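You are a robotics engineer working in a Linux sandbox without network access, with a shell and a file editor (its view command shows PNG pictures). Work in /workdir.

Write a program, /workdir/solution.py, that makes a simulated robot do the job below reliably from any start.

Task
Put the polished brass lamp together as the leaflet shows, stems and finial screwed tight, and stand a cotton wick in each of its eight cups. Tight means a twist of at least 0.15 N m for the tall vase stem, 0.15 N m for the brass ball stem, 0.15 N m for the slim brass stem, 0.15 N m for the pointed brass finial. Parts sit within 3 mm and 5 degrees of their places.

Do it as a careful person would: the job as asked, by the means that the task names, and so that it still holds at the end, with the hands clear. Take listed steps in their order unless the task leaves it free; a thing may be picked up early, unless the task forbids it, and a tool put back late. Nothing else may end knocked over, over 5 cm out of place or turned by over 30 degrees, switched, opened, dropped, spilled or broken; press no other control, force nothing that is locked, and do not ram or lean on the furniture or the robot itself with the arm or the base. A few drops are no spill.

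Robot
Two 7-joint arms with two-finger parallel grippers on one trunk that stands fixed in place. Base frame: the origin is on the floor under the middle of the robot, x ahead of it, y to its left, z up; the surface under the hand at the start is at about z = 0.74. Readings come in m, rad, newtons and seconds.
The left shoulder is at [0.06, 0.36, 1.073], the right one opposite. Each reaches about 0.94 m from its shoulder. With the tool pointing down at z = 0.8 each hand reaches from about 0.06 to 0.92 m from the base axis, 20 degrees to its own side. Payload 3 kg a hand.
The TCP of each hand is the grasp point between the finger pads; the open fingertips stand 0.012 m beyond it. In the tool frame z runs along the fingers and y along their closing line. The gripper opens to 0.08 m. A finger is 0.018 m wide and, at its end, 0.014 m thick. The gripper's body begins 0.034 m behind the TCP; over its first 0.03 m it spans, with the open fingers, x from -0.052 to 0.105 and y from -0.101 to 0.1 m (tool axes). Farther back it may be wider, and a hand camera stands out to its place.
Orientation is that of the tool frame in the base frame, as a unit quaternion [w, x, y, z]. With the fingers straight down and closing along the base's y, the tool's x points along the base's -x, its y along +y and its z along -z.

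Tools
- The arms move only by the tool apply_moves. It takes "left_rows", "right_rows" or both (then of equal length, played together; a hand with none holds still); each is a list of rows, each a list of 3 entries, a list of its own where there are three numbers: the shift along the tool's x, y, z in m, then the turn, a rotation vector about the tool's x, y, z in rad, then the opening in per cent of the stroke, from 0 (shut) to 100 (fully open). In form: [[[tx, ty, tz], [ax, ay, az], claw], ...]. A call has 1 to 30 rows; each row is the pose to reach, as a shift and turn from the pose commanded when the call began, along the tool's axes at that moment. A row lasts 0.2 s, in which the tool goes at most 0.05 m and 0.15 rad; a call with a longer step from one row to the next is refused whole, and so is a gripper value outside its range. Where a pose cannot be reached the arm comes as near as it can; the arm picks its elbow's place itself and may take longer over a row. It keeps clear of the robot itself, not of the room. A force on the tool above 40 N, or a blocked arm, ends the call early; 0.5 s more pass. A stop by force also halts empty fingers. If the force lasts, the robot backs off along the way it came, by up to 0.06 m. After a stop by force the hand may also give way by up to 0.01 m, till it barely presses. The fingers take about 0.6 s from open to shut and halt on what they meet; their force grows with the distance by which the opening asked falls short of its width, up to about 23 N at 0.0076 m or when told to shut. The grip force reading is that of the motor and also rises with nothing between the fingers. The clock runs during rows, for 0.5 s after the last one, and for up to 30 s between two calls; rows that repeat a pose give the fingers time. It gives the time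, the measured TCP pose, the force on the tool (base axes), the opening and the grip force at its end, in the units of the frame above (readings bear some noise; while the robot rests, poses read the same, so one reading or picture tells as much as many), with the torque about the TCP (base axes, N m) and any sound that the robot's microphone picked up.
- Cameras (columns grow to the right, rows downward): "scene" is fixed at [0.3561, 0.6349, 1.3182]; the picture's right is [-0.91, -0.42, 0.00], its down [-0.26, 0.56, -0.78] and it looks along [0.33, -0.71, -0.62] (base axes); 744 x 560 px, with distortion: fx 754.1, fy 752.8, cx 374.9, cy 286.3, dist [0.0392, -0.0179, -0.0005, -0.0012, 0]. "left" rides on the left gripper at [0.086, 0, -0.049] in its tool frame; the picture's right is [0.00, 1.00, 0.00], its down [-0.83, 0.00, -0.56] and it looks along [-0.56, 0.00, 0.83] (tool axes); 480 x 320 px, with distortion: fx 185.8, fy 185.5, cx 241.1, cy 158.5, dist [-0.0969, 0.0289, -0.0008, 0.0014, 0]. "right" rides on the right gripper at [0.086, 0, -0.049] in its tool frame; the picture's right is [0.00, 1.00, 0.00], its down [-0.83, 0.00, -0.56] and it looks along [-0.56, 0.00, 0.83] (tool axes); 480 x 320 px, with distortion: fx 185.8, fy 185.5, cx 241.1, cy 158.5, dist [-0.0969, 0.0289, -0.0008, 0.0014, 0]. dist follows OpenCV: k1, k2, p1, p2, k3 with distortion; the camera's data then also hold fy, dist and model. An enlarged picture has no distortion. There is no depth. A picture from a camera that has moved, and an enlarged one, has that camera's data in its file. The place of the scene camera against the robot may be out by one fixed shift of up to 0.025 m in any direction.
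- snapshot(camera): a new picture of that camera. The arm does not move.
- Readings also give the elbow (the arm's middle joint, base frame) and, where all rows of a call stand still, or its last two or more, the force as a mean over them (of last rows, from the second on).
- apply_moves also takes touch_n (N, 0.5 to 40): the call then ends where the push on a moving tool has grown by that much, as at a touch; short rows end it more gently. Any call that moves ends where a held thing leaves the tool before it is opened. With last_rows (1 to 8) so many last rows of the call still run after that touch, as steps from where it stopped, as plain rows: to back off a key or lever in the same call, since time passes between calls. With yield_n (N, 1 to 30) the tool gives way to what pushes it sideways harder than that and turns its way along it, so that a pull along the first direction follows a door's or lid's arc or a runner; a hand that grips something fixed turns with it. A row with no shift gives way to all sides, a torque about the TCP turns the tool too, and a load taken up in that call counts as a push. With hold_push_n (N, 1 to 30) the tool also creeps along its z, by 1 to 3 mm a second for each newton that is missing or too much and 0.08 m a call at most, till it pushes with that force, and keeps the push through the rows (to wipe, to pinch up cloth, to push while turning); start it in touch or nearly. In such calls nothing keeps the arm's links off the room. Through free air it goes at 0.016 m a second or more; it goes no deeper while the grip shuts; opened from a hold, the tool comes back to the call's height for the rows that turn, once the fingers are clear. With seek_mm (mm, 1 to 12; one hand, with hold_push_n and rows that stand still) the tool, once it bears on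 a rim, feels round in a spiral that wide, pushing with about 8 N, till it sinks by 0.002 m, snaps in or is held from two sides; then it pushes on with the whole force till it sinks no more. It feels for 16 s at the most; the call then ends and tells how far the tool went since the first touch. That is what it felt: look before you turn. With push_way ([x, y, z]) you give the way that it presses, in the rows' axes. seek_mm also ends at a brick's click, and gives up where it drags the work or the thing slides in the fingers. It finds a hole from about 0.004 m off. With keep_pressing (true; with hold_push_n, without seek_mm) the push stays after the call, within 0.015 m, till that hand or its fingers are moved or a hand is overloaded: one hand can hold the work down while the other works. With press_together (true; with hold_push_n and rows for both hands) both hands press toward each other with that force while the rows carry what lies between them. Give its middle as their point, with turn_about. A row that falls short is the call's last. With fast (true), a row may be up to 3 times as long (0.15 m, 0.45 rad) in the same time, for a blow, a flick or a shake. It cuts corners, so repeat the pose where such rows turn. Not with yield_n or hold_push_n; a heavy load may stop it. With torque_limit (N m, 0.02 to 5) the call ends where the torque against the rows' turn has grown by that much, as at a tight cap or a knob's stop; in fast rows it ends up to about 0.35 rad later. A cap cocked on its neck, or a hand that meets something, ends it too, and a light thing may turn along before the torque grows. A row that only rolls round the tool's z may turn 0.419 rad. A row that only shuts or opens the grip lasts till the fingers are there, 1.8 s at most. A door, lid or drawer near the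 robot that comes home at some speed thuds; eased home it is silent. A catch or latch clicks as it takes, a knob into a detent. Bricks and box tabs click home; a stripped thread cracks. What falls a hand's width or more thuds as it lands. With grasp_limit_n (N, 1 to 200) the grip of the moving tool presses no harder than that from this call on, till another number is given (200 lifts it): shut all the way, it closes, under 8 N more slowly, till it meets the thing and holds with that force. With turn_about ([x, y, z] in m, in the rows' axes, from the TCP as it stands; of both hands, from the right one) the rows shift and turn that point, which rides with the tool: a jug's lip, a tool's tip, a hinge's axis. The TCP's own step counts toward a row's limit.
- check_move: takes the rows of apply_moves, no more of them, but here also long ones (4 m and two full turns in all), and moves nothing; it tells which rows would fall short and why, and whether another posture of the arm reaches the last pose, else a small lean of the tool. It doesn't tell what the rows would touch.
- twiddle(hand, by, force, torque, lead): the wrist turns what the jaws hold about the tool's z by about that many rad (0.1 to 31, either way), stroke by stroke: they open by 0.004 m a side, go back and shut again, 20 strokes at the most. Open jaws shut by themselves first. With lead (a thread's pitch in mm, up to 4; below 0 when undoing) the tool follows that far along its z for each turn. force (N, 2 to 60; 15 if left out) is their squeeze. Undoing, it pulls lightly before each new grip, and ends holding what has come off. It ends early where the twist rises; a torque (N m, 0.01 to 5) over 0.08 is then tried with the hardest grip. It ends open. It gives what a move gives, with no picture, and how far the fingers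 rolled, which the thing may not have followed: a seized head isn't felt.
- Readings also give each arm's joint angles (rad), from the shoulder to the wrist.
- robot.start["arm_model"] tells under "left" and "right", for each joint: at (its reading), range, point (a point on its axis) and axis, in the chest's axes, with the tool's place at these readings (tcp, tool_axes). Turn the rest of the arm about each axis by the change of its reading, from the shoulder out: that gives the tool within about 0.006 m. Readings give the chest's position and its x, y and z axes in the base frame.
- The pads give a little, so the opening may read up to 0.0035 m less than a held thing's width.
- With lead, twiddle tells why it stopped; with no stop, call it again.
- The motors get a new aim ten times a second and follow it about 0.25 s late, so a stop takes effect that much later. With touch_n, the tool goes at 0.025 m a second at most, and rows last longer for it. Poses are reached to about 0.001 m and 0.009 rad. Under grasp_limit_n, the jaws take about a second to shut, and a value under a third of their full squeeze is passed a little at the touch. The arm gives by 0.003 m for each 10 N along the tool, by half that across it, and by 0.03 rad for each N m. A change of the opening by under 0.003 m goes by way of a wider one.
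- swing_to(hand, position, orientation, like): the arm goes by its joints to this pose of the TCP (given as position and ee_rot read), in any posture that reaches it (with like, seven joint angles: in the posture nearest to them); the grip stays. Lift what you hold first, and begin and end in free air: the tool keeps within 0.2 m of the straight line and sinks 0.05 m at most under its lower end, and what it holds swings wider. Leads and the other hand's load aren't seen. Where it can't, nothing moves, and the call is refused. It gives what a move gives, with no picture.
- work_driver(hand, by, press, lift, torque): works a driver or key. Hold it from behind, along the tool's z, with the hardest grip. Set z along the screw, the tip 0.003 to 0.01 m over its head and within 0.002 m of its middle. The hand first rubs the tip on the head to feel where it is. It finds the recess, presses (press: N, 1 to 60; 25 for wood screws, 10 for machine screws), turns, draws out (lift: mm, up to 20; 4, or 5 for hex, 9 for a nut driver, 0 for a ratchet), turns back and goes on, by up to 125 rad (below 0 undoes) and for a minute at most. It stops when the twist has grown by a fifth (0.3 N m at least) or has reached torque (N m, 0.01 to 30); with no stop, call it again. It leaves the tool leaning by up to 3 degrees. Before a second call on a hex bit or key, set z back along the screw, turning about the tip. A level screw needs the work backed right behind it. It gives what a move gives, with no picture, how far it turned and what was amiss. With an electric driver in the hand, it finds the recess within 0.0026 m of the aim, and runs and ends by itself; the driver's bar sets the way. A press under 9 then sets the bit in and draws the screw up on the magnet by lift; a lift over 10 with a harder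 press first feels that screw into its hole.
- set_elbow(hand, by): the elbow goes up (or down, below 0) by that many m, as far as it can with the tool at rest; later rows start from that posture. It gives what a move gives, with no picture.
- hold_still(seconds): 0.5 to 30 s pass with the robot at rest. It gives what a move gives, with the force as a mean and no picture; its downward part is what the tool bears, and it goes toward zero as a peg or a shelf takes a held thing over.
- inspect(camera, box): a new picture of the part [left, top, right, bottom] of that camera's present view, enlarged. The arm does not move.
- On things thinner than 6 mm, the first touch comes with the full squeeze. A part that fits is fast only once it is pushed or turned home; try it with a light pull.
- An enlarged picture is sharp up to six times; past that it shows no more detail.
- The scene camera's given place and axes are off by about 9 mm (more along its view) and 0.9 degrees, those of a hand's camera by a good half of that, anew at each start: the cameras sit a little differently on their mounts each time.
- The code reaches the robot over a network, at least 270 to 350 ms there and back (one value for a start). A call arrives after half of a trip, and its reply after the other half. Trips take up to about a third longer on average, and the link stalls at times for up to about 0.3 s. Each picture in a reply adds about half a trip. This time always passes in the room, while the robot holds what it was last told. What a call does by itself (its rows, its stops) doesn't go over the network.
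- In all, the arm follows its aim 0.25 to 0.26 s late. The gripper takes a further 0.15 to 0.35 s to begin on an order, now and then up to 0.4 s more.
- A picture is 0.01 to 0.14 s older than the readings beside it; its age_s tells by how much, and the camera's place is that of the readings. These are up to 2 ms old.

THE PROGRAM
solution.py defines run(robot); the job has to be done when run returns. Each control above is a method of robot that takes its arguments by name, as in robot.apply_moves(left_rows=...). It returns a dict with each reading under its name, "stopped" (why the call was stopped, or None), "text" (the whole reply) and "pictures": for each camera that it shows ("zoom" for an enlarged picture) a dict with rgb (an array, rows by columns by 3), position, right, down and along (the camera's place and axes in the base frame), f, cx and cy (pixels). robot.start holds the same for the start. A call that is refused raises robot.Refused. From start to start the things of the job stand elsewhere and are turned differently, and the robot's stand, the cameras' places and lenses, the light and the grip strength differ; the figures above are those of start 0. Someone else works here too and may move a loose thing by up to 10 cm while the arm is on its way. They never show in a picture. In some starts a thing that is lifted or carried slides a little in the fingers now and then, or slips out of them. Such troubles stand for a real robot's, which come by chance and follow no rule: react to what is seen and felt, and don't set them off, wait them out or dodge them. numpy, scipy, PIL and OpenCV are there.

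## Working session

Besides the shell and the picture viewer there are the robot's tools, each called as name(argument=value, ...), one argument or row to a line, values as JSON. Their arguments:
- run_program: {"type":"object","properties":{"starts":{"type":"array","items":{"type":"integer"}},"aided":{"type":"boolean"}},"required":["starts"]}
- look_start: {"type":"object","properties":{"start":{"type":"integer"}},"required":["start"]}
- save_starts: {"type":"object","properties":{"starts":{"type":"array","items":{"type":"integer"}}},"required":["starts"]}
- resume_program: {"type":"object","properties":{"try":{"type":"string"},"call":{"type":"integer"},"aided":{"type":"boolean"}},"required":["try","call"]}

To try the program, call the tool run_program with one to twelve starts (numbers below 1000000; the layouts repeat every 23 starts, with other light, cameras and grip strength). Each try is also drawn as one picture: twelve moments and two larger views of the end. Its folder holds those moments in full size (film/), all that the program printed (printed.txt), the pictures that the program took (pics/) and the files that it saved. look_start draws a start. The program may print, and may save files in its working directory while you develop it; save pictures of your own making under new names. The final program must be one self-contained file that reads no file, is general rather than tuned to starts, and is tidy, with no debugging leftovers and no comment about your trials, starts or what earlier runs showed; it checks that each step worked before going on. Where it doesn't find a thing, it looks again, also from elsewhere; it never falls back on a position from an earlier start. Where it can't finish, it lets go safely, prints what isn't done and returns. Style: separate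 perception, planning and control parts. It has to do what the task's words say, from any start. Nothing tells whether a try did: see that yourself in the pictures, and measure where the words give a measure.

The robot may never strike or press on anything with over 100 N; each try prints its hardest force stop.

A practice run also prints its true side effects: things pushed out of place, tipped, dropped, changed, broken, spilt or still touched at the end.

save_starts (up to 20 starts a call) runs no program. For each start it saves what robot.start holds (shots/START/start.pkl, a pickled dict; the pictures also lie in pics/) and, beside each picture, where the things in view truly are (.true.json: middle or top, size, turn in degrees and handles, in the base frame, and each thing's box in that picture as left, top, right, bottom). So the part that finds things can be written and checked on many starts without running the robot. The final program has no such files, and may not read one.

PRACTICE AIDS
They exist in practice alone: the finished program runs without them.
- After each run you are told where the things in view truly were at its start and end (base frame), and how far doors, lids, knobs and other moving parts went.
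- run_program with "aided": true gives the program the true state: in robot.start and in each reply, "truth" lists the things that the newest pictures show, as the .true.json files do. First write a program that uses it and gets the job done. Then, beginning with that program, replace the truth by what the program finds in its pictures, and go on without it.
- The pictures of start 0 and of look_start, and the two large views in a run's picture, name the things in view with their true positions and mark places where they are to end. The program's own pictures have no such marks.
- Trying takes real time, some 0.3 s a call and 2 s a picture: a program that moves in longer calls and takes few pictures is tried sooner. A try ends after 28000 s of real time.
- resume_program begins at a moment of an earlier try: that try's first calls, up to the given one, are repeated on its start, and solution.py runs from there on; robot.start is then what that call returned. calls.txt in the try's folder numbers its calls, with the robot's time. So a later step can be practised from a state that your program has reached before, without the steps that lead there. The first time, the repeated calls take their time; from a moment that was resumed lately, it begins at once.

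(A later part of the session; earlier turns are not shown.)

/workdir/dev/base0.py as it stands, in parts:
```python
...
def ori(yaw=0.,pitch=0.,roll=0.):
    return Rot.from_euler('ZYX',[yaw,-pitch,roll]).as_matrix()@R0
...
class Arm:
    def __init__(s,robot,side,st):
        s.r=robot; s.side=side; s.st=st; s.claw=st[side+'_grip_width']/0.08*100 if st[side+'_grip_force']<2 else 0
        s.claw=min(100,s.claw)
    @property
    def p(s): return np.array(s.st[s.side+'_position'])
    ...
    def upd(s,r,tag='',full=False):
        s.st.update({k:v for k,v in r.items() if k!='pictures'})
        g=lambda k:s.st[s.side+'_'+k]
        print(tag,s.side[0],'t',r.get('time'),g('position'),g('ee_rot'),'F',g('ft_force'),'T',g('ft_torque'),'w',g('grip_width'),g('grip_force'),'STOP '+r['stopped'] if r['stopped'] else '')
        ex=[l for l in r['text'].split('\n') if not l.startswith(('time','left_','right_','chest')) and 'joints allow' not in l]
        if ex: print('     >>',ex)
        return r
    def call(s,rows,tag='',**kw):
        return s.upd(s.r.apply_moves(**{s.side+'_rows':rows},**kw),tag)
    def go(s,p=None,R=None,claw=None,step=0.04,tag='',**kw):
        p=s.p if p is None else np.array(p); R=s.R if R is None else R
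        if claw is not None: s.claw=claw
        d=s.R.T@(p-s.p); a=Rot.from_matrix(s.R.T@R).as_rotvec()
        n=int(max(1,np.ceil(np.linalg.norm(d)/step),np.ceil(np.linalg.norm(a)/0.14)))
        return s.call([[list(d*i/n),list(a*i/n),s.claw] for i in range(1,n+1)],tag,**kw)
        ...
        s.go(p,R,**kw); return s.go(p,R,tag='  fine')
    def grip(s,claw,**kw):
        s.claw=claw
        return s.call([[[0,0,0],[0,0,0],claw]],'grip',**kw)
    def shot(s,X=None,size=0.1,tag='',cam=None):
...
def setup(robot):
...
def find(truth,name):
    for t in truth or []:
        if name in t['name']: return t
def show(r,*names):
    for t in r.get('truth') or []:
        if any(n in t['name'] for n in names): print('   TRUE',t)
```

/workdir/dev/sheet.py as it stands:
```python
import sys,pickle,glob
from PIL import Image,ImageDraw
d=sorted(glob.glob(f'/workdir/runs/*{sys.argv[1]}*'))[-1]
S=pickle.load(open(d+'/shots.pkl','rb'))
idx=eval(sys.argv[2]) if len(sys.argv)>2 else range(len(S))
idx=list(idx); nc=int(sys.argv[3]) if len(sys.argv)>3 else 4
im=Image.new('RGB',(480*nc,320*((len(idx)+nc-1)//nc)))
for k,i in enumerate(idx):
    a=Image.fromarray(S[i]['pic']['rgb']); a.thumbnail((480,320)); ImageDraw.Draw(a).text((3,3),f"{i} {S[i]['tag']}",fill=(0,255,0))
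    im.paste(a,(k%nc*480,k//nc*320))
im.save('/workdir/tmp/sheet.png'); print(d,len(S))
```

```bash
cd /workdir; grep -v TRUE runs/005_start8/printed.txt | cut -c1-220 | head -30;  grep TRUE runs/005_start8/printed.txt | grep collar | cut -c1-200; python3 dev/sheet.py 005_start8
```

```text
 r t 1.7 [0.4495, -0.3523, 1.0031] [0.002, -0.001, 1.0, 0.001] F [0.1, 0.6, 0.1] T [-0.01, 0.03, -0.03] w 0.08 0.2 
 l t 3.5 [0.5185, 0.1516, 0.8589] [-0.001, -0.001, 1.0, 0.001] F [-0.8, -0.6, -0.4] T [0.0, -0.01, -0.01] w 0.0802 0.1 
  fine l t 4.5 [0.5186, 0.1518, 0.8605] [0.0, -0.001, 1.0, 0.0] F [-0.5, -0.5, 0.2] T [0.01, 0.01, -0.05] w 0.0802 0.0 
 l t 7.0 [0.5188, 0.1514, 0.8028] [0.0, -0.001, 1.0, 0.0] F [0.3, 0.0, 0.0] T [-0.01, 0.0, 0.02] w 0.0802 0.0 
 l t 10.4 [0.5199, 0.1533, 0.7523] [0.0, 0.003, 1.0, 0.0] F [-0.5, 0.3, 1.3] T [-0.02, -0.06, 0.02] w 0.0802 0.0 
  fine l t 11.5 [0.5191, 0.152, 0.7526] [0.0, -0.001, 1.0, 0.0] F [0.7, 0.0, -0.3] T [0.0, -0.01, -0.03] w 0.0802 0.0 
grip l t 14.2 [0.519, 0.1521, 0.7526] [0.0, -0.001, 1.0, 0.0] F [0.6, 0.4, 0.5] T [-0.04, -0.01, -0.02] w 0.0541 28.1 
 l t 16.3 [0.5183, 0.1512, 0.8575] [0.001, -0.001, 1.0, -0.001] F [0.0, 0.7, -2.3] T [0.04, 0.0, 0.0] w 0.0541 27.5 
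hold l t 18.8 [0.5183, 0.151, 0.8573] [0.001, 0.0, 1.0, -0.001] F [-0.6, -0.2, -1.6] T [0.01, -0.01, -0.01] w 0.0541 27.9 
 l t 21.0 [0.6444, -0.0399, 0.8393] [0.001, 0.0, 1.0, -0.001] F [-0.1, 0.6, -2.3] T [-0.03, 0.03, -0.03] w 0.0541 27.5 
  fine l t 22.1 [0.6453, -0.0429, 0.8413] [0.001, 0.0, 1.0, -0.001] F [0.9, 0.2, -1.9] T [0.01, 0.01, 0.02] w 0.0541 28.4 
 l t 25.3 [0.6455, -0.0428, 0.8272] [0.001, 0.0, 1.0, -0.001] F [-0.1, -0.4, -2.5] T [-0.01, 0.0, 0.0] w 0.0541 27.9 STOP stopped in row 5 (left hand): the force on the tool changed by as much as was asked; the commanded
     >> ["stopped in row 5 (left hand): the force on the tool changed by as much as was asked; the commanded pose now lies on the row's line, as far along as the tool got"]
grip l t 27.3 [0.6456, -0.0429, 0.8273] [0.001, 0.0, 1.0, -0.001] F [-0.6, -0.3, 0.1] T [0.0, 0.0, 0.01] w 0.08 0.0 
 l t 28.6 [0.6464, -0.0388, 0.8986] [-0.001, -0.001, 1.0, 0.003] F [-0.1, -0.5, 0.2] T [-0.01, 0.03, 0.0] w 0.08 0.1 
 l t 32.1 [0.5, 0.297, 0.9517] [0.0, 0.002, 1.0, -0.003] F [0.3, -0.2, -0.6] T [-0.03, 0.0, -0.01] w 0.08 0.0 
 r t 35.6 [0.3915, -0.0389, 0.8689] [0.0, -0.001, 1.0, 0.0] F [0.2, 0.3, -0.3] T [0.02, 0.01, -0.02] w 0.08 0.2 
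  fine r t 37.5 [0.3922, -0.0383, 0.8704] [0.0, 0.0, 1.0, 0.0] F [0.8, -0.7, 0.1] T [-0.02, 0.02, -0.01] w 0.08 0.1 
 r t 41.7 [0.3948, -0.0424, 0.8003] [0.0, 0.0, 1.0, 0.0] F [0.0, -0.2, 0.2] T [0.03, 0.02, -0.01] w 0.08 0.0 
  fine r t 42.8 [0.3932, -0.0376, 0.8006] [0.0, 0.0, 1.0, 0.0] F [0.0, -0.5, 0.8] T [-0.01, -0.03, 0.02] w 0.08 0.1 
grip r t 45.0 [0.3932, -0.0378, 0.8006] [0.0, 0.0, 1.0, 0.001] F [0.4, -0.5, 0.4] T [0.07, -0.01, -0.01] w 0.0315 27.8 
 r t 46.8 [0.3931, -0.039, 0.8979] [-0.001, 0.0, 1.0, 0.0] F [-0.1, -0.2, -4.9] T [0.01, 0.05, -0.02] w 0.0315 27.7 
hold r t 49.4 [0.393, -0.039, 0.8981] [0.0, 0.0, 1.0, 0.0] F [1.3, -0.3, -3.3] T [0.02, -0.01, -0.02] w 0.0315 27.8 
 r t 52.4 [0.6488, -0.0392, 0.8885] [0.0, 0.0, 1.0, 0.0] F [0.5, -0.6, -3.1] T [-0.02, -0.04, 0.0] w 0.0315 27.8 
  fine r t 53.6 [0.6433, -0.0415, 0.8845] [0.0, 0.0, 1.0, 0.0] F [-1.4, 0.5, -4.0] T [0.02, 0.0, -0.01] w 0.0315 28.0 
 r t 56.2 [0.6412, -0.043, 0.8762] [0.0, 0.0, 1.0, 0.0] F [-0.1, 1.1, -2.9] T [0.03, 0.06, -0.01] w 0.0315 28.0 STOP stopped in row 5 (right hand): the force on the tool changed by as much as was asked; the commanded pos
     >> ["stopped in row 5 (right hand): the force on the tool changed by as much as was asked; the commanded pose now lies on the row's line, as far along as the tool got"]
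twiddle r t 80.7 [0.6411, -0.0422, 0.8731] [0.0, -0.641, 0.767, -0.001] F [0.2, 0.0, 0.2] T [-0.01, 0.0, 0.0] w 0.0001 22.3 STOP the grip shut on nothing
     >> ['fingers rolled: 1.745', 'strokes: 2', 'stopped: the grip shut on nothing']
   TRUE {'name': 'brass bell collar', 'centre': [0.518, 0.151, 0.855], 'size': [0.056, 0.056, 0.02], 'yaw': 132.0, 'tilt': 0, 'foot_top_z': [0.845, 0.865]}
   TRUE {'name': 'brass bell collar', 'centre': [0.645, -0.043, 0.839], 'size': [0.056, 0.056, 0.02], 'yaw': 132.0, 'tilt': 0, 'foot_top_z': [0.829, 0.849]}
   TRUE {'name': 'brass bell collar', 'centre': [0.645, -0.043, 0.839], 'size': [0.056, 0.056, 0.02], 'yaw': 132.0, 'tilt': 0, 'foot_top_z': [0.829, 0.849]}
   TRUE {'name': 'brass bell collar', 'centre': [0.645, -0.043, 0.825], 'size': [0.056, 0.056, 0.02], 'yaw': 133.0, 'tilt': 1, 'foot_top_z': [0.814, 0.835]}
   TRUE {'name': 'brass bell collar', 'centre': [0.645, -0.042, 0.795], 'size': [0.056, 0.056, 0.02], 'yaw': 132.0, 'tilt': 0, 'foot_top_z': [0.785, 0.805]}
   TRUE {'name': 'brass bell collar', 'centre': [0.646, -0.041, 0.795], 'size': [0.056, 0.056, 0.02], 'yaw': 134.0, 'tilt': 0, 'foot_top_z': [0.785, 0.805]}
/workdir/runs/005_start8 14
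```

View /workdir/tmp/sheet.png

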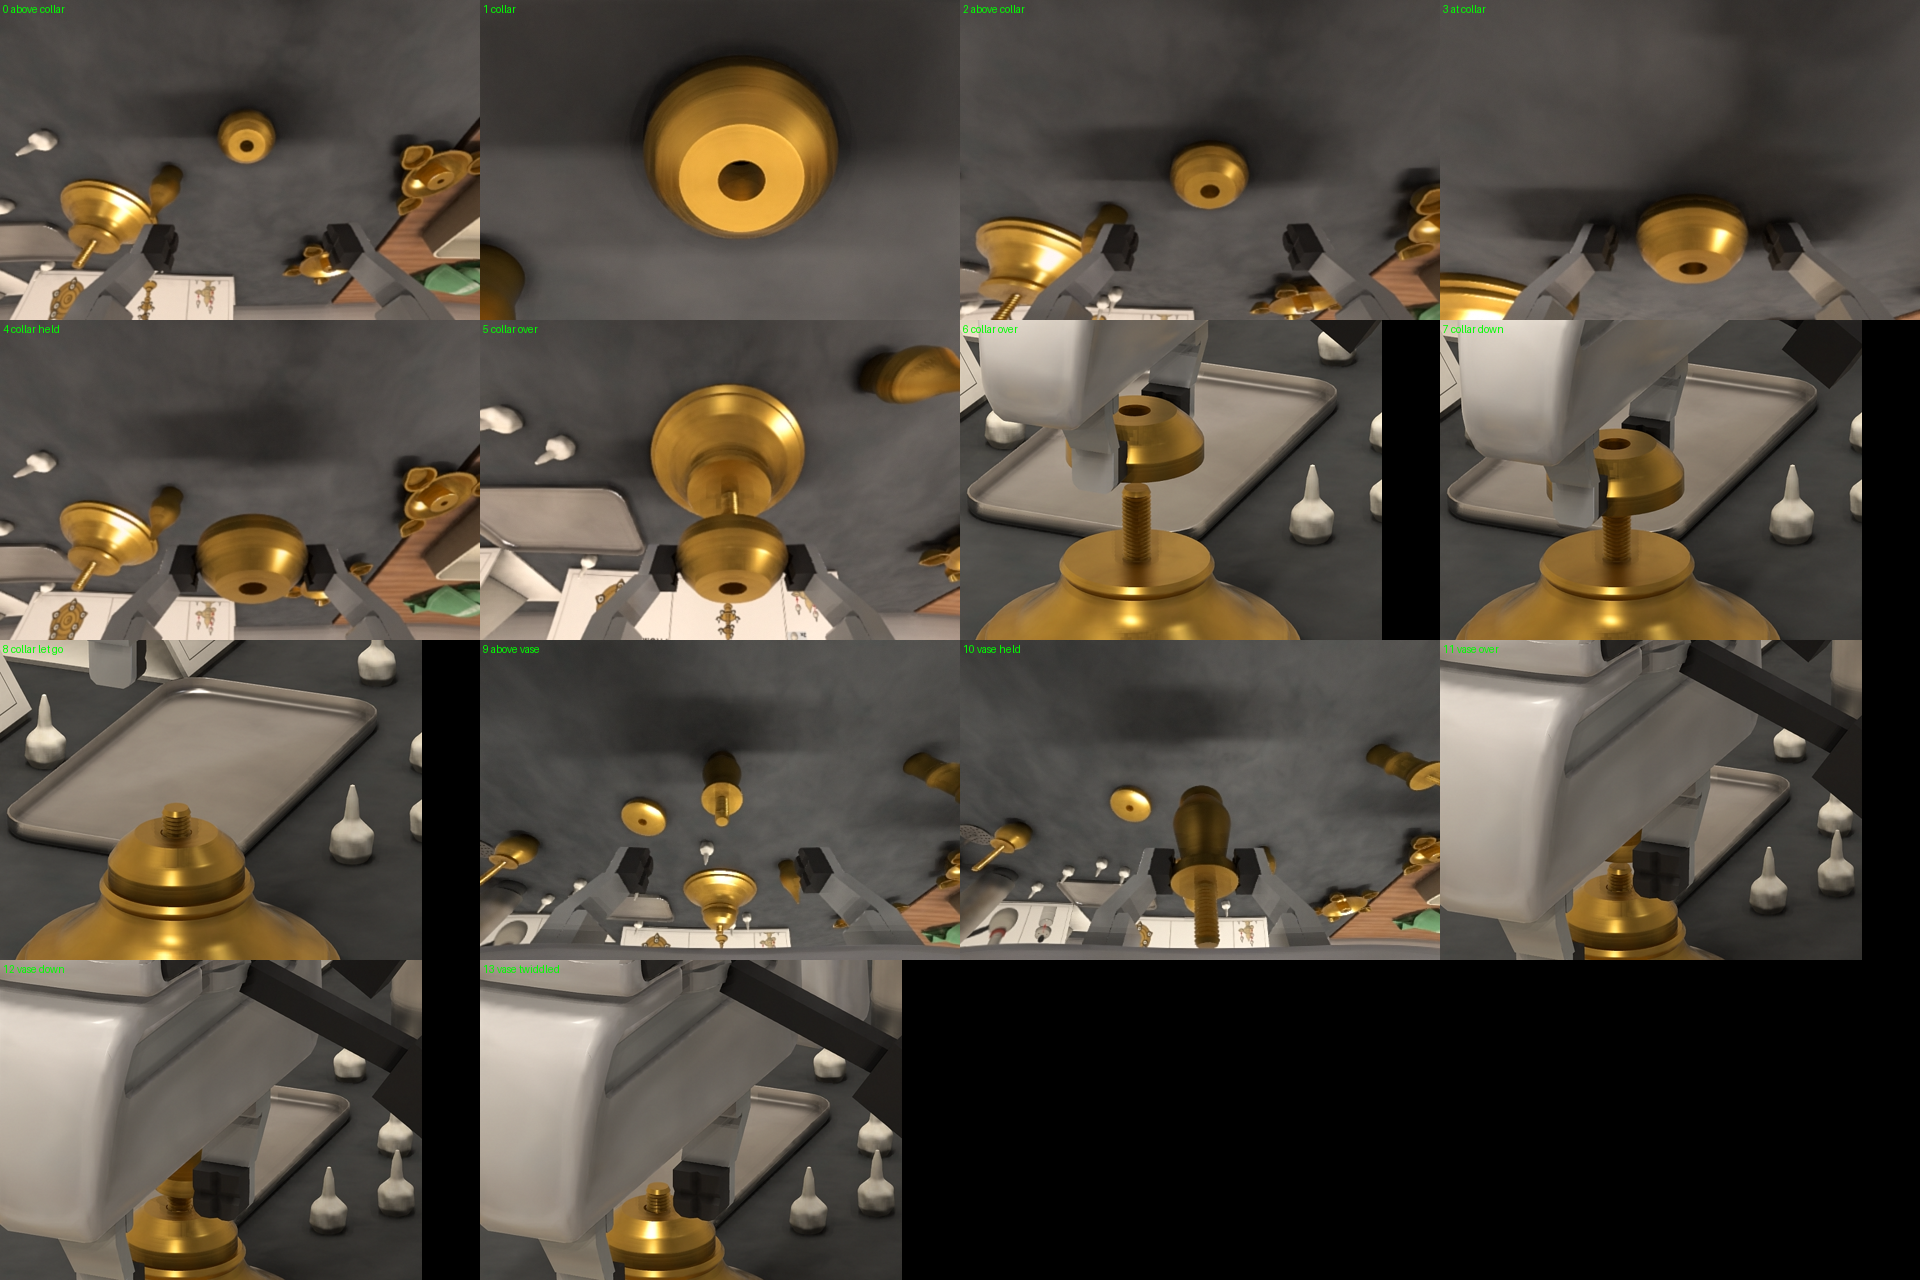

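```bash
cd /workdir/dev; cat > e2.py <<'EOF'
def run(robot):
    L,R=setup(robot)
    A=R
    cp,cR=A.p.copy(),A.R.copy()
    def rep(tag,r):
        A.st.update(r)
        print(tag,r['time'],'err mm',np.round((A.p-cp)*1000,1),'mrad',np.round(Rot.from_matrix(A.R@cR.T).as_rotvec()*1000,1),r['right_ft_force'],r['stopped'])
    def mv(p,Rn=None,step=0.04,ease=False,hold=2,extra=0,**kw):
        nonlocal cp,cR
        Rn=cR if Rn is None else Rn
        d=cR.T@(np.array(p)-cp); a=Rot.from_matrix(cR.T@Rn).as_rotvec()
        n=int(max(1,np.ceil(np.linalg.norm(d)/step),np.ceil(np.linalg.norm(a)/0.14)))
        f=np.arange(1,n+1)/n
        if ease:
            n=int(np.ceil(n*1.6)); f=(1-np.cos(np.pi*np.arange(1,n+1)/n))/2
        f=list(f)+[1]*extra
        print('move',np.round((np.array(p)-cp)*1000,1),np.round(a,2),step,ease,extra,kw)
        r=robot.apply_moves(right_rows=[[list(d*i),list(a*i),100] for i in f],**kw)
        cp,cR=np.array(p),Rn
        rep('   end ',r)
        for i in range(hold): rep('   hold',robot.hold_still(seconds=0.5))
    mv([0.40,-0.04,0.90],hold=3)
    mv([0.645,-0.04,0.90],hold=3)
    mv([0.645,-0.04,0.86],step=0.005)
    mv([0.646,-0.04,0.86],hold=1)
    mv([0.647,-0.04,0.86],hold=1)
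    mv([0.646,-0.04,0.86],hold=1)
    mv([0.6455,-0.04,0.86],hold=1)
    mv([0.6455,-0.0405,0.86],hold=1)
    mv([0.6455,-0.041,0.86],hold=1)
    mv([0.6455,-0.040,0.86],hold=1)
    mv([0.6455,-0.040,0.85],step=0.002,hold=1)
    mv([0.6455,-0.040,0.84],step=0.002,hold=1,touch_n=4)
    mv([0.6455,-0.040,0.90],hold=1)
    mv([0.45,-0.3,0.9],ease=True)
    mv([0.645,-0.04,1.1],ori(0.6),ease=True,extra=2)
    mv([0.645,-0.04,1.06],step=0.005)
    mv([0.645,-0.04,1.06],ori(-0.6))
    mv([0.645,-0.04,1.06],ori(1.2))
    mv([0.75,-0.04,1.06],ori(0.4),ease=True,extra=2)
    mv([0.75,-0.04,1.02],step=0.005)
    mv([0.45,-0.1,0.9],ori(0.4,0.5),ease=True,extra=2)
EOF
cat base0.py e2.py > ../solution.py
```

```text
(no output)
```

run_program(
  starts=[8],
)

```text
start 8: the program ran to its end; ended at 98 s after 55 calls; force stops 0; side effects: none; picture: runs/006_start8/film.png
truly, at the start (base frame, m): brass lamp foot middle [0.645, -0.042, 0.778], turned 92.0 degrees; brass bell collar middle [0.519, 0.152, 0.75], turned 132.0 degrees; flat brass ring middle [0.463, -0.138, 0.747], turned -160.0 degrees; five-cup oil dish middle [0.763, 0.298, 0.754], turned 93.0 degrees; three-cup oil dish middle [0.551, 0.352, 0.754], turned -35.0 degrees; cotton wick middle [0.749, 0.016, 0.757], turned 7.0 degrees; cotton wick middle [0.799, -0.239, 0.757], turned -97.0 degrees; cotton wick middle [0.518, -0.06, 0.757], turned 15.0 degrees; cotton wick middle [0.597, -0.223, 0.757], turned -5.0 degrees; cotton wick middle [0.626, -0.303, 0.757], turned -33.0 degrees; cotton wick middle [0.789, -0.016, 0.757], turned 39.0 degrees; cotton wick middle [0.691, -0.407, 0.757], turned 82.0 degrees; cotton wick middle [0.622, -0.187, 0.757], turned -175.0 degrees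; tall vase stem middle [0.393, -0.039, 0.785], turned 147.0 degrees; brass ball stem middle [0.518, -0.343, 0.779], turned 77.0 degrees; slim brass stem middle [0.388, 0.179, 0.79], turned -75.0 degrees
truly, at the end (base frame, m): brass lamp foot middle [0.645, -0.042, 0.778], turned 92.0 degrees; brass bell collar middle [0.519, 0.152, 0.75], turned 132.0 degrees; flat brass ring middle [0.463, -0.138, 0.747], turned -160.0 degrees; five-cup oil dish middle [0.763, 0.298, 0.754], turned 93.0 degrees; three-cup oil dish middle [0.551, 0.352, 0.754], turned -35.0 degrees; cotton wick middle [0.749, 0.016, 0.757], turned 7.0 degrees; cotton wick middle [0.799, -0.239, 0.757], turned -97.0 degrees; cotton wick middle [0.518, -0.06, 0.757], turned 15.0 degrees; cotton wick middle [0.597, -0.223, 0.757], turned -5.0 degrees; cotton wick middle [0.626, -0.303, 0.757], turned -33.0 degrees; cotton wick middle [0.789, -0.016, 0.757], turned 39.0 degrees; cotton wick middle [0.691, -0.407, 0.757], turned 82.0 degrees; cotton wick middle [0.622, -0.187, 0.757], turned -175.0 degrees; tall vase stem middle [0.393, -0.039, 0.785], turned 147.0 degrees; brass ball stem middle [0.518, -0.343, 0.779], turned 77.0 degrees; slim brass stem middle [0.388, 0.179, 0.79], turned -75.0 degrees
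.04 False 0 {}
   end  46.5 err mm [ 0.4  2.4 -0.7] mrad [0. 0. 0.] [1.2, -0.3, 0.3] None
   hold 47.8 err mm [ 0.3  2.5 -0.7] mrad [0. 0. 0.] [-0.3, -1.0, -0.4] None
move [-195.5 -260.     0. ] [0. 0. 0.] 0.04 True 0 {}
   end  51.7 err mm [-0.2 -0.3  0.4] mrad [0. 0. 0.] [0.3, -0.7, -0.4] None
   hold 53.1 err mm [-0.1 -0.1  0.2] mrad [0. 0. 2.] [-0.2, 0.6, 0.3] None
   hold 54.5 err mm [-0.1 -0.1  0.3] mrad [0. 0. 0.] [-0.1, -0.3, -0.4] None
move [195. 260. 200.] [ 0.   0.  -0.6] 0.04 True 2 {}
   end  59.0 err mm [-0.6 -0.1 -0.8] mrad [ 0.   0.  -1.4] [-0.3, 0.5, 0.1] None
   hold 60.4 err mm [-0.6 -0.3 -0.8] mrad [ 0.   0.  -1.4] [-1.2, 0.7, -0.6] None
   hold 61.8 err mm [-0.6 -0.3 -0.8] mrad [ 0.   0.  -1.4] [0.2, 0.5, -0.3] None
move [  0.   0. -40.] [0. 0. 0.] 0.005 False 0 {}
   end  64.6 err mm [-0.7 -0.1 -0.9] mrad [ 0.   0.  -1.4] [0.2, 0.1, 1.1] None
   hold 65.9 err mm [-0.6 -0.1 -0.6] mrad [ 0.   0.  -1.4] [0.2, 0.9, 0.0] None
   hold 67.4 err mm [-0.6 -0.1 -0.7] mrad [ 0.   0.  -1.4] [-0.2, 0.1, -0.1] None
move [0. 0. 0.] [0.  0.  1.2] 0.04 False 0 {}
   end  70.1 err mm [ 0.2 -0.1  0. ] mrad [ 2.5  1.3 -5.5] [0.1, -0.5, -0.3] None
   hold 71.4 err mm [ 0.1 -0.1 -0.1] mrad [ 0.6  1.9 -1.1] [0.0, 0.7, 0.2] None
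   hold 72.8 err mm [ 0.1 -0.1 -0.1] mrad [ 0.6  1.9 -1.1] [-0.5, 0.2, -0.1] None
move [0. 0. 0.] [-0.  -0.  -1.8] 0.04 False 0 {}
   end  76.3 err mm [-1.  -0.9  0.2] mrad [-1.7 -1.1  5.4] [-0.3, -0.6, -0.2] None
   hold 77.7 err mm [-0.8 -0.8  0.1] mrad [-1.1  1.7  1. ] [-0.4, -0.8, -0.2] None
   hold 79.0 err mm [-0.8 -0.8  0.1] mrad [-1.1  1.7  1. ] [-0.1, 1.2, -0.2] None
move [105.   0.   0.] [0.  0.  0.8] 0.04 True 2 {}
   end  82.3 err mm [-1.4  0.6  0.6] mrad [0.  0.  0.7] [0.1, 0.4, -0.9] None
   hold 83.7 err mm [-1.4  0.6  0.7] mrad [0.  0.  0.7] [-0.8, -0.5, 1.0] None
   hold 85.1 err mm [-1.4  0.6  0.6] mrad [0.  0.  0.7] [-0.1, -1.0, -0.1] None
move [  0.   0. -40.] [0. 0. 0.] 0.005 False 0 {}
   end  87.8 err mm [-0.5  0.2  1.1] mrad [0.  0.  0.7] [-0.1, 0.0, -0.5] None
   hold 89.2 err mm [-0.5  0.3  1.1] mrad [0.  0.  0.7] [0.1, -0.3, 0.8] None
   hold 90.6 err mm [-0.5  0.3  1.1] mrad [0.  0.  0.7] [-0.4, -0.1, 0.0] None
move [-300.  -60. -120.] [-0.  -0.5  0. ] 0.04 True 2 {}
   end  94.9 err mm [ 1.2 -1.2 -0.6] mrad [-0.3  1.1 -1.1] [-0.1, 1.3, -0.5] None
   hold 96.3 err mm [ 1.3 -1.1 -0.6] mrad [-2.2  0.7 -1.6] [0.0, 0.4, 0.5] None
   hold 97.6 err mm [ 1.3 -1.1 -0.6] mrad [-2.2  0.7 -1.6] [-0.9, 0.0, 0.3] None
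```

```bash
cd /workdir; cat runs/006_start8/printed.txt | cut -c1-160
```

```text
move [-196.2  208.8 -176.3] [0. 0. 0.] 0.04 False 0 {}
   end  3.3 err mm [ 1.6 -1.1  1.2] mrad [0. 0. 2.] [-0.6, -0.4, 0.8] None
   hold 4.7 err mm [ 1.6 -1.1  1.2] mrad [0. 0. 0.] [0.0, -0.3, -0.6] None
   hold 6.0 err mm [ 1.6 -1.1  1.2] mrad [0. 0. 0.] [-0.5, 0.2, 0.3] None
   hold 7.4 err mm [ 1.6 -1.1  1.2] mrad [0. 0. 0.] [0.0, 0.4, 0.1] None
move [245.   0.   0.] [0. 0. 0.] 0.04 False 0 {}
   end  10.4 err mm [-0.4  1.1 -1.3] mrad [0. 0. 0.] [0.5, 0.6, -0.6] None
   hold 11.8 err mm [-0.4  1.1 -1.3] mrad [0. 0. 0.] [0.2, 0.5, 0.2] None
   hold 13.2 err mm [-0.4  1.1 -1.3] mrad [0. 0. 0.] [-0.8, -0.7, -0.7] None
   hold 14.6 err mm [-0.4  1.1 -1.3] mrad [0. 0. 0.] [-0.4, -0.5, -0.8] None
move [  0.   0. -40.] [0. 0. 0.] 0.005 False 0 {}
   end  17.2 err mm [0.2 0.  0.9] mrad [0. 0. 2.] [-0.5, -1.0, 0.3] None
   hold 18.6 err mm [-0.5  0.2  0.7] mrad [0. 0. 0.] [1.2, -0.2, 1.0] None
   hold 19.9 err mm [-0.5  0.2  0.7] mrad [0. 0. 0.] [-0.5, 0.0, 0.4] None
move [1. 0. 0.] [0. 0. 0.] 0.04 False 0 {}
   end  21.0 err mm [-0.7  0.5  1. ] mrad [0. 0. 0.] [0.0, 0.4, -0.2] None
   hold 22.4 err mm [-0.7  0.5  0.9] mrad [0. 0. 0.] [-0.2, -0.4, 0.9] None
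move [1. 0. 0.] [0. 0. 0.] 0.04 False 0 {}
   end  23.5 err mm [-0.9  1.   0.9] mrad [0. 0. 0.] [-0.8, 0.8, 0.1] None
   hold 24.9 err mm [-0.9  0.9  0.8] mrad [0. 0. 0.] [0.1, 0.2, -0.2] None
move [-1.  0.  0.] [0. 0. 0.] 0.04 False 0 {}
   end  26.0 err mm [-0.3  0.7  0.3] mrad [0. 0. 0.] [0.1, -0.1, 0.2] None
   hold 27.4 err mm [-0.4  0.8  0.2] mrad [0. 0. 0.] [0.7, -0.3, 0.5] None
move [-0.5  0.   0. ] [0. 0. 0.] 0.04 False 0 {}
   end  28.5 err mm [-0.8  0.5  0. ] mrad [0. 0. 0.] [-0.2, 0.2, -0.1] None
   hold 29.9 err mm [-0.7  0.5  0.1] mrad [0. 0. 0.] [0.2, 0.2, -0.5] None
move [ 0.  -0.5  0. ] [0. 0. 0.] 0.04 False 0 {}
   end  30.9 err mm [-0.7  1.   0.1] mrad [0. 0. 0.] [0.4, 0.4, -0.4] None
   hold 32.3 err mm [-0.7  1.   0.1] mrad [0. 0. 0.] [0.8, -0.7, 0.1] None
move [ 0.  -0.5  0. ] [0. 0. 0.] 0.04 False 0 {}
   end  33.4 err mm [-0.4  0.4  0. ] mrad [0. 0. 0.] [-0.2, 0.2, -0.1] None
   hold 34.8 err mm [-0.4  0.5  0.1] mrad [0. 0. 0.] [0.4, 0.1, 0.4] None
move [0. 1. 0.] [0. 0. 0.] 0.04 False 0 {}
   end  36.6 err mm [-0.5 -0.6 -0.1] mrad [0. 0. 0.] [-0.8, 0.2, -0.2] None
   hold 38.0 err mm [-0.5 -0.4  0. ] mrad [0. 0. 0.] [-0.2, 0.1, -0.4] None
move [  0.   0. -10.] [0. 0. 0.] 0.002 False 0 {}
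   end  40.0 err mm [-0.7  0.6 -0.3] mrad [0. 0. 2.] [0.6, 1.2, -1.3] None
   hold 41.6 err mm [-0.7  0.6 -0.1] mrad [0. 0. 0.] [-0.3, 0.3, -0.2] None
move [  0.   0. -10.] [0. 0. 0.] 0.002 False 0 {'touch_n': 4}
   end  43.6 err mm [-0.5  0.   0. ] mrad [0. 0. 2.] [-0.6, 0.5, -0.4] None
   hold 45.0 err mm [-0.6  0.   0. ] mrad [0. 0. 0.] [0.5, -0.4, 0.5] None
move [ 0.  0. 60.] [0. 0. 0.] 0.04 False 0 {}
   end  46.5 err mm [ 0.4  2.4 -0.7] mrad [0. 0. 0.] [1.2, -0.3, 0.3] None
   hold 47.8 err mm [ 0.3  2.5 -0.7] mrad [0. 0. 0.] [-0.3, -1.0, -0.4] None
move [-195.5 -260.     0. ] [0. 0. 0.] 0.04 True 0 {}
   end  51.7 err mm [-0.2 -0.3  0.4] mrad [0. 0. 0.] [0.3, -0.7, -0.4] None
   hold 53.1 err mm [-0.1 -0.1  0.2] mrad [0. 0. 2.] [-0.2, 0.6, 0.3] None
   hold 54.5 err mm [-0.1 -0.1  0.3] mrad [0. 0. 0.] [-0.1, -0.3, -0.4] None
move [195. 260. 200.] [ 0.   0.  -0.6] 0.04 True 2 {}
   end  59.0 err mm [-0.6 -0.1 -0.8] mrad [ 0.   0.  -1.4] [-0.3, 0.5, 0.1] None
   hold 60.4 err mm [-0.6 -0.3 -0.8] mrad [ 0.   0.  -1.4] [-1.2, 0.7, -0.6] None
   hold 61.8 err mm [-0.6 -0.3 -0.8] mrad [ 0.   0.  -1.4] [0.2, 0.5, -0.3] None
move [  0.   0. -40.] [0. 0. 0.] 0.005 False 0 {}
   end  64.6 err mm [-0.7 -0.1 -0.9] mrad [ 0.   0.  -1.4] [0.2, 0.1, 1.1] None
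   hold 65.9 err mm [-0.6 -0.1 -0.6] mrad [ 0.   0.  -1.4] [0.2, 0.9, 0.0] None
   hold 67.4 err mm [-0.6 -0.1 -0.7] mrad [ 0.   0.  -1.4] [-0.2, 0.1, -0.1] None
move [0. 0. 0.] [0.  0.  1.2] 0.04 False 0 {}
   end  70.1 err mm [ 0.2 -0.1  0. ] mrad [ 2.5  1.3 -5.5] [0.1, -0.5, -0.3] None
   hold 71.4 err mm [ 0.1 -0.1 -0.1] mrad [ 0.6  1.9 -1.1] [0.0, 0.7, 0.2] None
   hold 72.8 err mm [ 0.1 -0.1 -0.1] mrad [ 0.6  1.9 -1.1] [-0.5, 0.2, -0.1] None
move [0. 0. 0.] [-0.  -0.  -1.8] 0.04 False 0 {}
   end  76.3 err mm [-1.  -0.9  0.2] mrad [-1.7 -1.1  5.4] [-0.3, -0.6, -0.2] None
   hold 77.7 err mm [-0.8 -0.8  0.1] mrad [-1.1  1.7  1. ] [-0.4, -0.8, -0.2] None
   hold 79.0 err mm [-0.8 -0.8  0.1] mrad [-1.1  1.7  1. ] [-0.1, 1.2, -0.2] None
move [105.   0.   0.] [0.  0.  0.8] 0.04 True 2 {}
   end  82.3 err mm [-1.4  0.6  0.6] mrad [0.  0.  0.7] [0.1, 0.4, -0.9] None
   hold 83.7 err mm [-1.4  0.6  0.7] mrad [0.  0.  0.7] [-0.8, -0.5, 1.0] None
   hold 85.1 err mm [-1.4  0.6  0.6] mrad [0.  0.  0.7] [-0.1, -1.0, -0.1] None
move [  0.   0. -40.] [0. 0. 0.] 0.005 False 0 {}
   end  87.8 err mm [-0.5  0.2  1.1] mrad [0.  0.  0.7] [-0.1, 0.0, -0.5] None
   hold 89.2 err mm [-0.5  0.3  1.1] mrad [0.  0.  0.7] [0.1, -0.3, 0.8] None
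   hold 90.6 err mm [-0.5  0.3  1.1] mrad [0.  0.  0.7] [-0.4, -0.1, 0.0] None
move [-300.  -60. -120.] [-0.  -0.5  0. ] 0.04 True 2 {}
   end  94.9 err mm [ 1.2 -1.2 -0.6] mrad [-0.3  1.1 -1.1] [-0.1, 1.3, -0.5] None
   hold 96.3 err mm [ 1.3 -1.1 -0.6] mrad [-2.2  0.7 -1.6] [0.0, 0.4, 0.5] None
   hold 97.6 err mm [ 1.3 -1.1 -0.6] mrad [-2.2  0.7 -1.6] [-0.9, 0.0, 0.3] None
```

```bash
cd /workdir/dev; python3 - <<'EOF'
s=open('base0.py').read()
a=s.index('    def go(s,'); b=s.index('    def grip(')
s=s[:a]+'''    def go(s,p=None,R=None,claw=None,step=0.04,tag='',ease=True,**kw):
        p=s.cp if p is None else np.array(p,float); R=s.cR if R is None else R
        if claw is not None: s.claw=claw
        d=s.cR.T@(p-s.cp); a=Rot.from_matrix(s.cR.T@R).as_rotvec()
        n=int(max(1,np.ceil(np.linalg.norm(d)/step),np.ceil(np.linalg.norm(a)/0.14)))
        f=np.arange(1,n+1)/n
        if ease and n>1 and n<19:
            n=int(np.ceil(n*1.6)); f=(1-np.cos(np.pi*np.arange(1,n+1)/n))/2
        r=s.call([[list(d*i),list(a*i),s.claw] for i in f],tag,**kw)
        if 'hold_push_n' in kw or 'yield_n' in kw: s.sync()
        elif r['stopped']:
            D=p-s.cp; t=np.clip((s.p-s.cp)@D/(D@D+1e-12),0,1); s.cp=s.cp+t*D; s.cR=s.cR@Rot.from_rotvec(a*t).as_matrix()
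        else: s.cp,s.cR=p,R
        return r
    def sync(s): s.cp,s.cR=s.p,s.R
    def go2(s,p,R=None,**kw):
        r=s.go(p,R,**kw)
        for i in range(3):
            e=np.array(p)-s.p
            if np.abs(e[:2]).max()<0.0004 or r['stopped']: break
            r=s.go(s.cp+0.7*e,tag='  fine')
        return r
'''+s[b:]
s=s.replace("s.claw=min(100,s.claw)","s.claw=min(100,s.claw); s.sync()")
s=s.replace("print('   TRUE',t)","print('   TRUE',t['name'],t['centre'],'yaw',t['yaw'],'tilt',t['tilt'],t['foot_top_z'])")
s=s.replace("'STOP '+r['stopped'] if","'STOP' if")
open('base0.py','w').write(s)
EOF
cat > e1.py <<'EOF'
def run(robot):
    L,R=setup(robot)
    T=robot.start['truth']
    foot=np.array(find(T,'foot')['centre'][:2]); col=np.array(find(T,'collar')['centre'][:2]); vase=np.array(find(T,'vase')['centre'][:2])
    D=ori()
    R.go([0.45,-0.35,1.0],D)
    L.go([*col,0.80],D)
    L.go2([*col,0.7535],D,step=0.01)
    L.grip(0)
    L.go([*col,0.85],D,step=0.02)
    L.go([*foot,0.85],D)
    L.go2([*foot,0.832],D,step=0.005)
    L.go([*foot,0.80],D,step=0.003,touch_n=3,yield_n=1.5,ease=False)
    show(L.shot([*foot,0.81],0.12,'collar down',cam='scene'),'collar','foot')
    L.call([[[0,0,0],[0,0,0],0]]*3,'seek',hold_push_n=6,seek_mm=3); L.sync()
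    show(L.shot([*foot,0.81],0.12,'collar down',cam='scene'),'collar','foot')
    L.grip(100)
    L.go([*foot,0.90],D)
    show(L.shot([*foot,0.81],0.12,'collar let go',cam='scene'),'collar','foot')
    L.go([0.5,0.3,0.95],D)
    D=ori(0.8)
    R.go([*vase,0.87],D)
    R.go2([*vase,0.80],D,step=0.01)
    R.grip(0)
    R.go([*vase,0.90],D,step=0.02)
    R.go([*foot,0.90],D)
    R.go2([*foot,0.879],D,step=0.005)
    show(R.shot([*foot,0.84],0.14,'vase over',cam='scene'),'vase','foot')
    R.go([*foot,0.86],D,step=0.002,touch_n=3,ease=False)
    show(R.shot([*foot,0.84],0.14,'vase down',cam='scene'),'vase','foot')
    R.call([[[0,0,0],[0,0,0],0]]*3,'seek',hold_push_n=6,seek_mm=3); R.sync()
    show(R.shot([*foot,0.84],0.14,'vase seek',cam='scene'),'vase','foot')
    for i in range(6):
        r=R.upd(robot.twiddle(hand='right',by=6.28 if i<2 else 31,force=15,torque=0.25,lead=1.75),'twiddle')
        show(R.shot([*foot,0.84],0.14,'vase twiddled',cam='scene'),'vase','foot','collar')
        if r['stopped']: break
EOF
cat base0.py e1.py > ../solution.py
```

```text
(no output)
```

run_program(
  starts=[8],
  aided=true,
)

```text
start 8: the program ran to its end; ended at 172 s after 42 calls; force stops 0; side effects: none; picture: runs/007_start8/film.png
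truly, at the start (base frame, m): brass lamp foot middle [0.645, -0.042, 0.778], turned 92.0 degrees; brass bell collar middle [0.519, 0.152, 0.75], turned 132.0 degrees; flat brass ring middle [0.463, -0.138, 0.747], turned -160.0 degrees; five-cup oil dish middle [0.763, 0.298, 0.754], turned 93.0 degrees; three-cup oil dish middle [0.551, 0.352, 0.754], turned -35.0 degrees; cotton wick middle [0.749, 0.016, 0.757], turned 7.0 degrees; cotton wick middle [0.799, -0.239, 0.757], turned -97.0 degrees; cotton wick middle [0.518, -0.06, 0.757], turned 15.0 degrees; cotton wick middle [0.597, -0.223, 0.757], turned -5.0 degrees; cotton wick middle [0.626, -0.303, 0.757], turned -33.0 degrees; cotton wick middle [0.789, -0.016, 0.757], turned 39.0 degrees; cotton wick middle [0.691, -0.407, 0.757], turned 82.0 degrees; cotton wick middle [0.622, -0.187, 0.757], turned -175.0 degrees; tall vase stem middle [0.393, -0.039, 0.785], turned 147.0 degrees; brass ball stem middle [0.518, -0.343, 0.779], turned 77.0 degrees; slim brass stem middle [0.388, 0.179, 0.79], turned -75.0 degrees
truly, at the end (base frame, m): brass lamp foot middle [0.645, -0.042, 0.778], turned 92.0 degrees; brass bell collar middle [0.645, -0.043, 0.795], turned 133.0 degrees; flat brass ring middle [0.463, -0.138, 0.747], turned -160.0 degrees; five-cup oil dish middle [0.763, 0.298, 0.754], turned 93.0 degrees; three-cup oil dish middle [0.551, 0.352, 0.754], turned -35.0 degrees; cotton wick middle [0.749, 0.016, 0.757], turned 7.0 degrees; cotton wick middle [0.799, -0.239, 0.757], turned -97.0 degrees; cotton wick middle [0.518, -0.06, 0.757], turned 15.0 degrees; cotton wick middle [0.597, -0.223, 0.757], turned -5.0 degrees; cotton wick middle [0.626, -0.303, 0.757], turned -33.0 degrees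; cotton wick middle [0.789, -0.016, 0.757], turned 39.0 degrees; cotton wick middle [0.691, -0.407, 0.757], turned 82.0 degrees; cotton wick middle [0.622, -0.187, 0.757], turned -175.0 degrees; tall vase stem middle [0.645, -0.042, 0.85], turned 136.0 degrees; brass ball stem middle [0.518, -0.343, 0.779], turned 77.0 degrees; slim brass stem middle [0.388, 0.179, 0.79], turned -75.0 degrees
4, -0.0423, 0.8798] [0.0, -0.39, 0.921, 0.001] F [0.5, 0.3, -5.0] T [0.02, -0.02, 0.02] w 0.031 28.0 
   TRUE brass lamp foot [0.645, -0.042, 0.778] yaw 92.0 tilt 0 [0.74, 0.816]
   TRUE tall vase stem [0.645, -0.042, 0.864] yaw 147.0 tilt 1 [0.819, 0.91]
 r t 63.3 [0.6445, -0.0424, 0.8707] [0.0, -0.39, 0.921, 0.002] F [-0.3, -0.5, -2.9] T [0.06, 0.02, 0.03] w 0.0314 27.9 STOP
     >> ["stopped in row 7 (right hand): the force on the tool changed by as much as was asked; the commanded pose now lies on the row's line, as far along as the tool got"]
   TRUE brass lamp foot [0.645, -0.042, 0.778] yaw 92.0 tilt 0 [0.74, 0.816]
   TRUE tall vase stem [0.645, -0.042, 0.855] yaw 148.0 tilt 0 [0.81, 0.9]
seek r t 68.9 [0.6448, -0.0422, 0.8707] [0.0, -0.39, 0.921, 0.001] F [0.8, 0.0, -2.1] T [-0.02, 0.02, 0.01] w 0.0314 28.1 STOP
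     >> ['the right tool went since the first touch: [0.0003, 0.0001, 0.0]', 'stopped in row 3 (right hand): it sank and bears again, or is held from two sides; the commanded pose is now the measured one']
   TRUE brass lamp foot [0.645, -0.042, 0.778] yaw 92.0 tilt 0 [0.74, 0.816]
   TRUE tall vase stem [0.645, -0.042, 0.855] yaw 148.0 tilt 0 [0.81, 0.9]
twiddle r t 99.8 [0.6445, -0.0427, 0.869] [-0.001, -0.388, 0.922, 0.004] F [0.1, -0.2, -0.7] T [0.04, 0.03, -0.03] w 0.0483 0.0 
     >> ['fingers rolled: 6.283', 'strokes: 4']
   TRUE brass lamp foot [0.645, -0.042, 0.778] yaw 92.0 tilt 0 [0.74, 0.816]
   TRUE brass bell collar [0.645, -0.043, 0.795] yaw 133.0 tilt 0 [0.785, 0.805]
   TRUE tall vase stem [0.645, -0.042, 0.854] yaw 148.0 tilt 0 [0.809, 0.899]
twiddle r t 131.2 [0.6454, -0.0421, 0.8674] [-0.001, -0.387, 0.922, 0.004] F [-0.3, -0.5, -0.6] T [0.01, 0.02, 0.03] w 0.0483 0.0 
     >> ['fingers rolled: 6.283', 'strokes: 4']
   TRUE brass lamp foot [0.645, -0.042, 0.778] yaw 92.0 tilt 0 [0.74, 0.816]
   TRUE brass bell collar [0.645, -0.043, 0.795] yaw 133.0 tilt 0 [0.785, 0.805]
   TRUE tall vase stem [0.645, -0.042, 0.852] yaw 148.0 tilt 0 [0.807, 0.897]
twiddle r t 171.4 [0.6449, -0.0423, 0.8664] [0.001, -0.647, 0.763, 0.006] F [-0.3, 0.5, 0.1] T [0.02, -0.02, -0.01] w 0.0485 0.2 STOP
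     >> ['fingers rolled: 6.545', 'strokes: 5', 'stopped: the twist at the wrist rose to the torque asked for']
   TRUE brass lamp foot [0.645, -0.042, 0.778] yaw 92.0 tilt 0 [0.74, 0.816]
   TRUE brass bell collar [0.645, -0.043, 0.795] yaw 133.0 tilt 0 [0.785, 0.805]
   TRUE tall vase stem [0.645, -0.042, 0.85] yaw 136.0 tilt 0 [0.805, 0.895]
```

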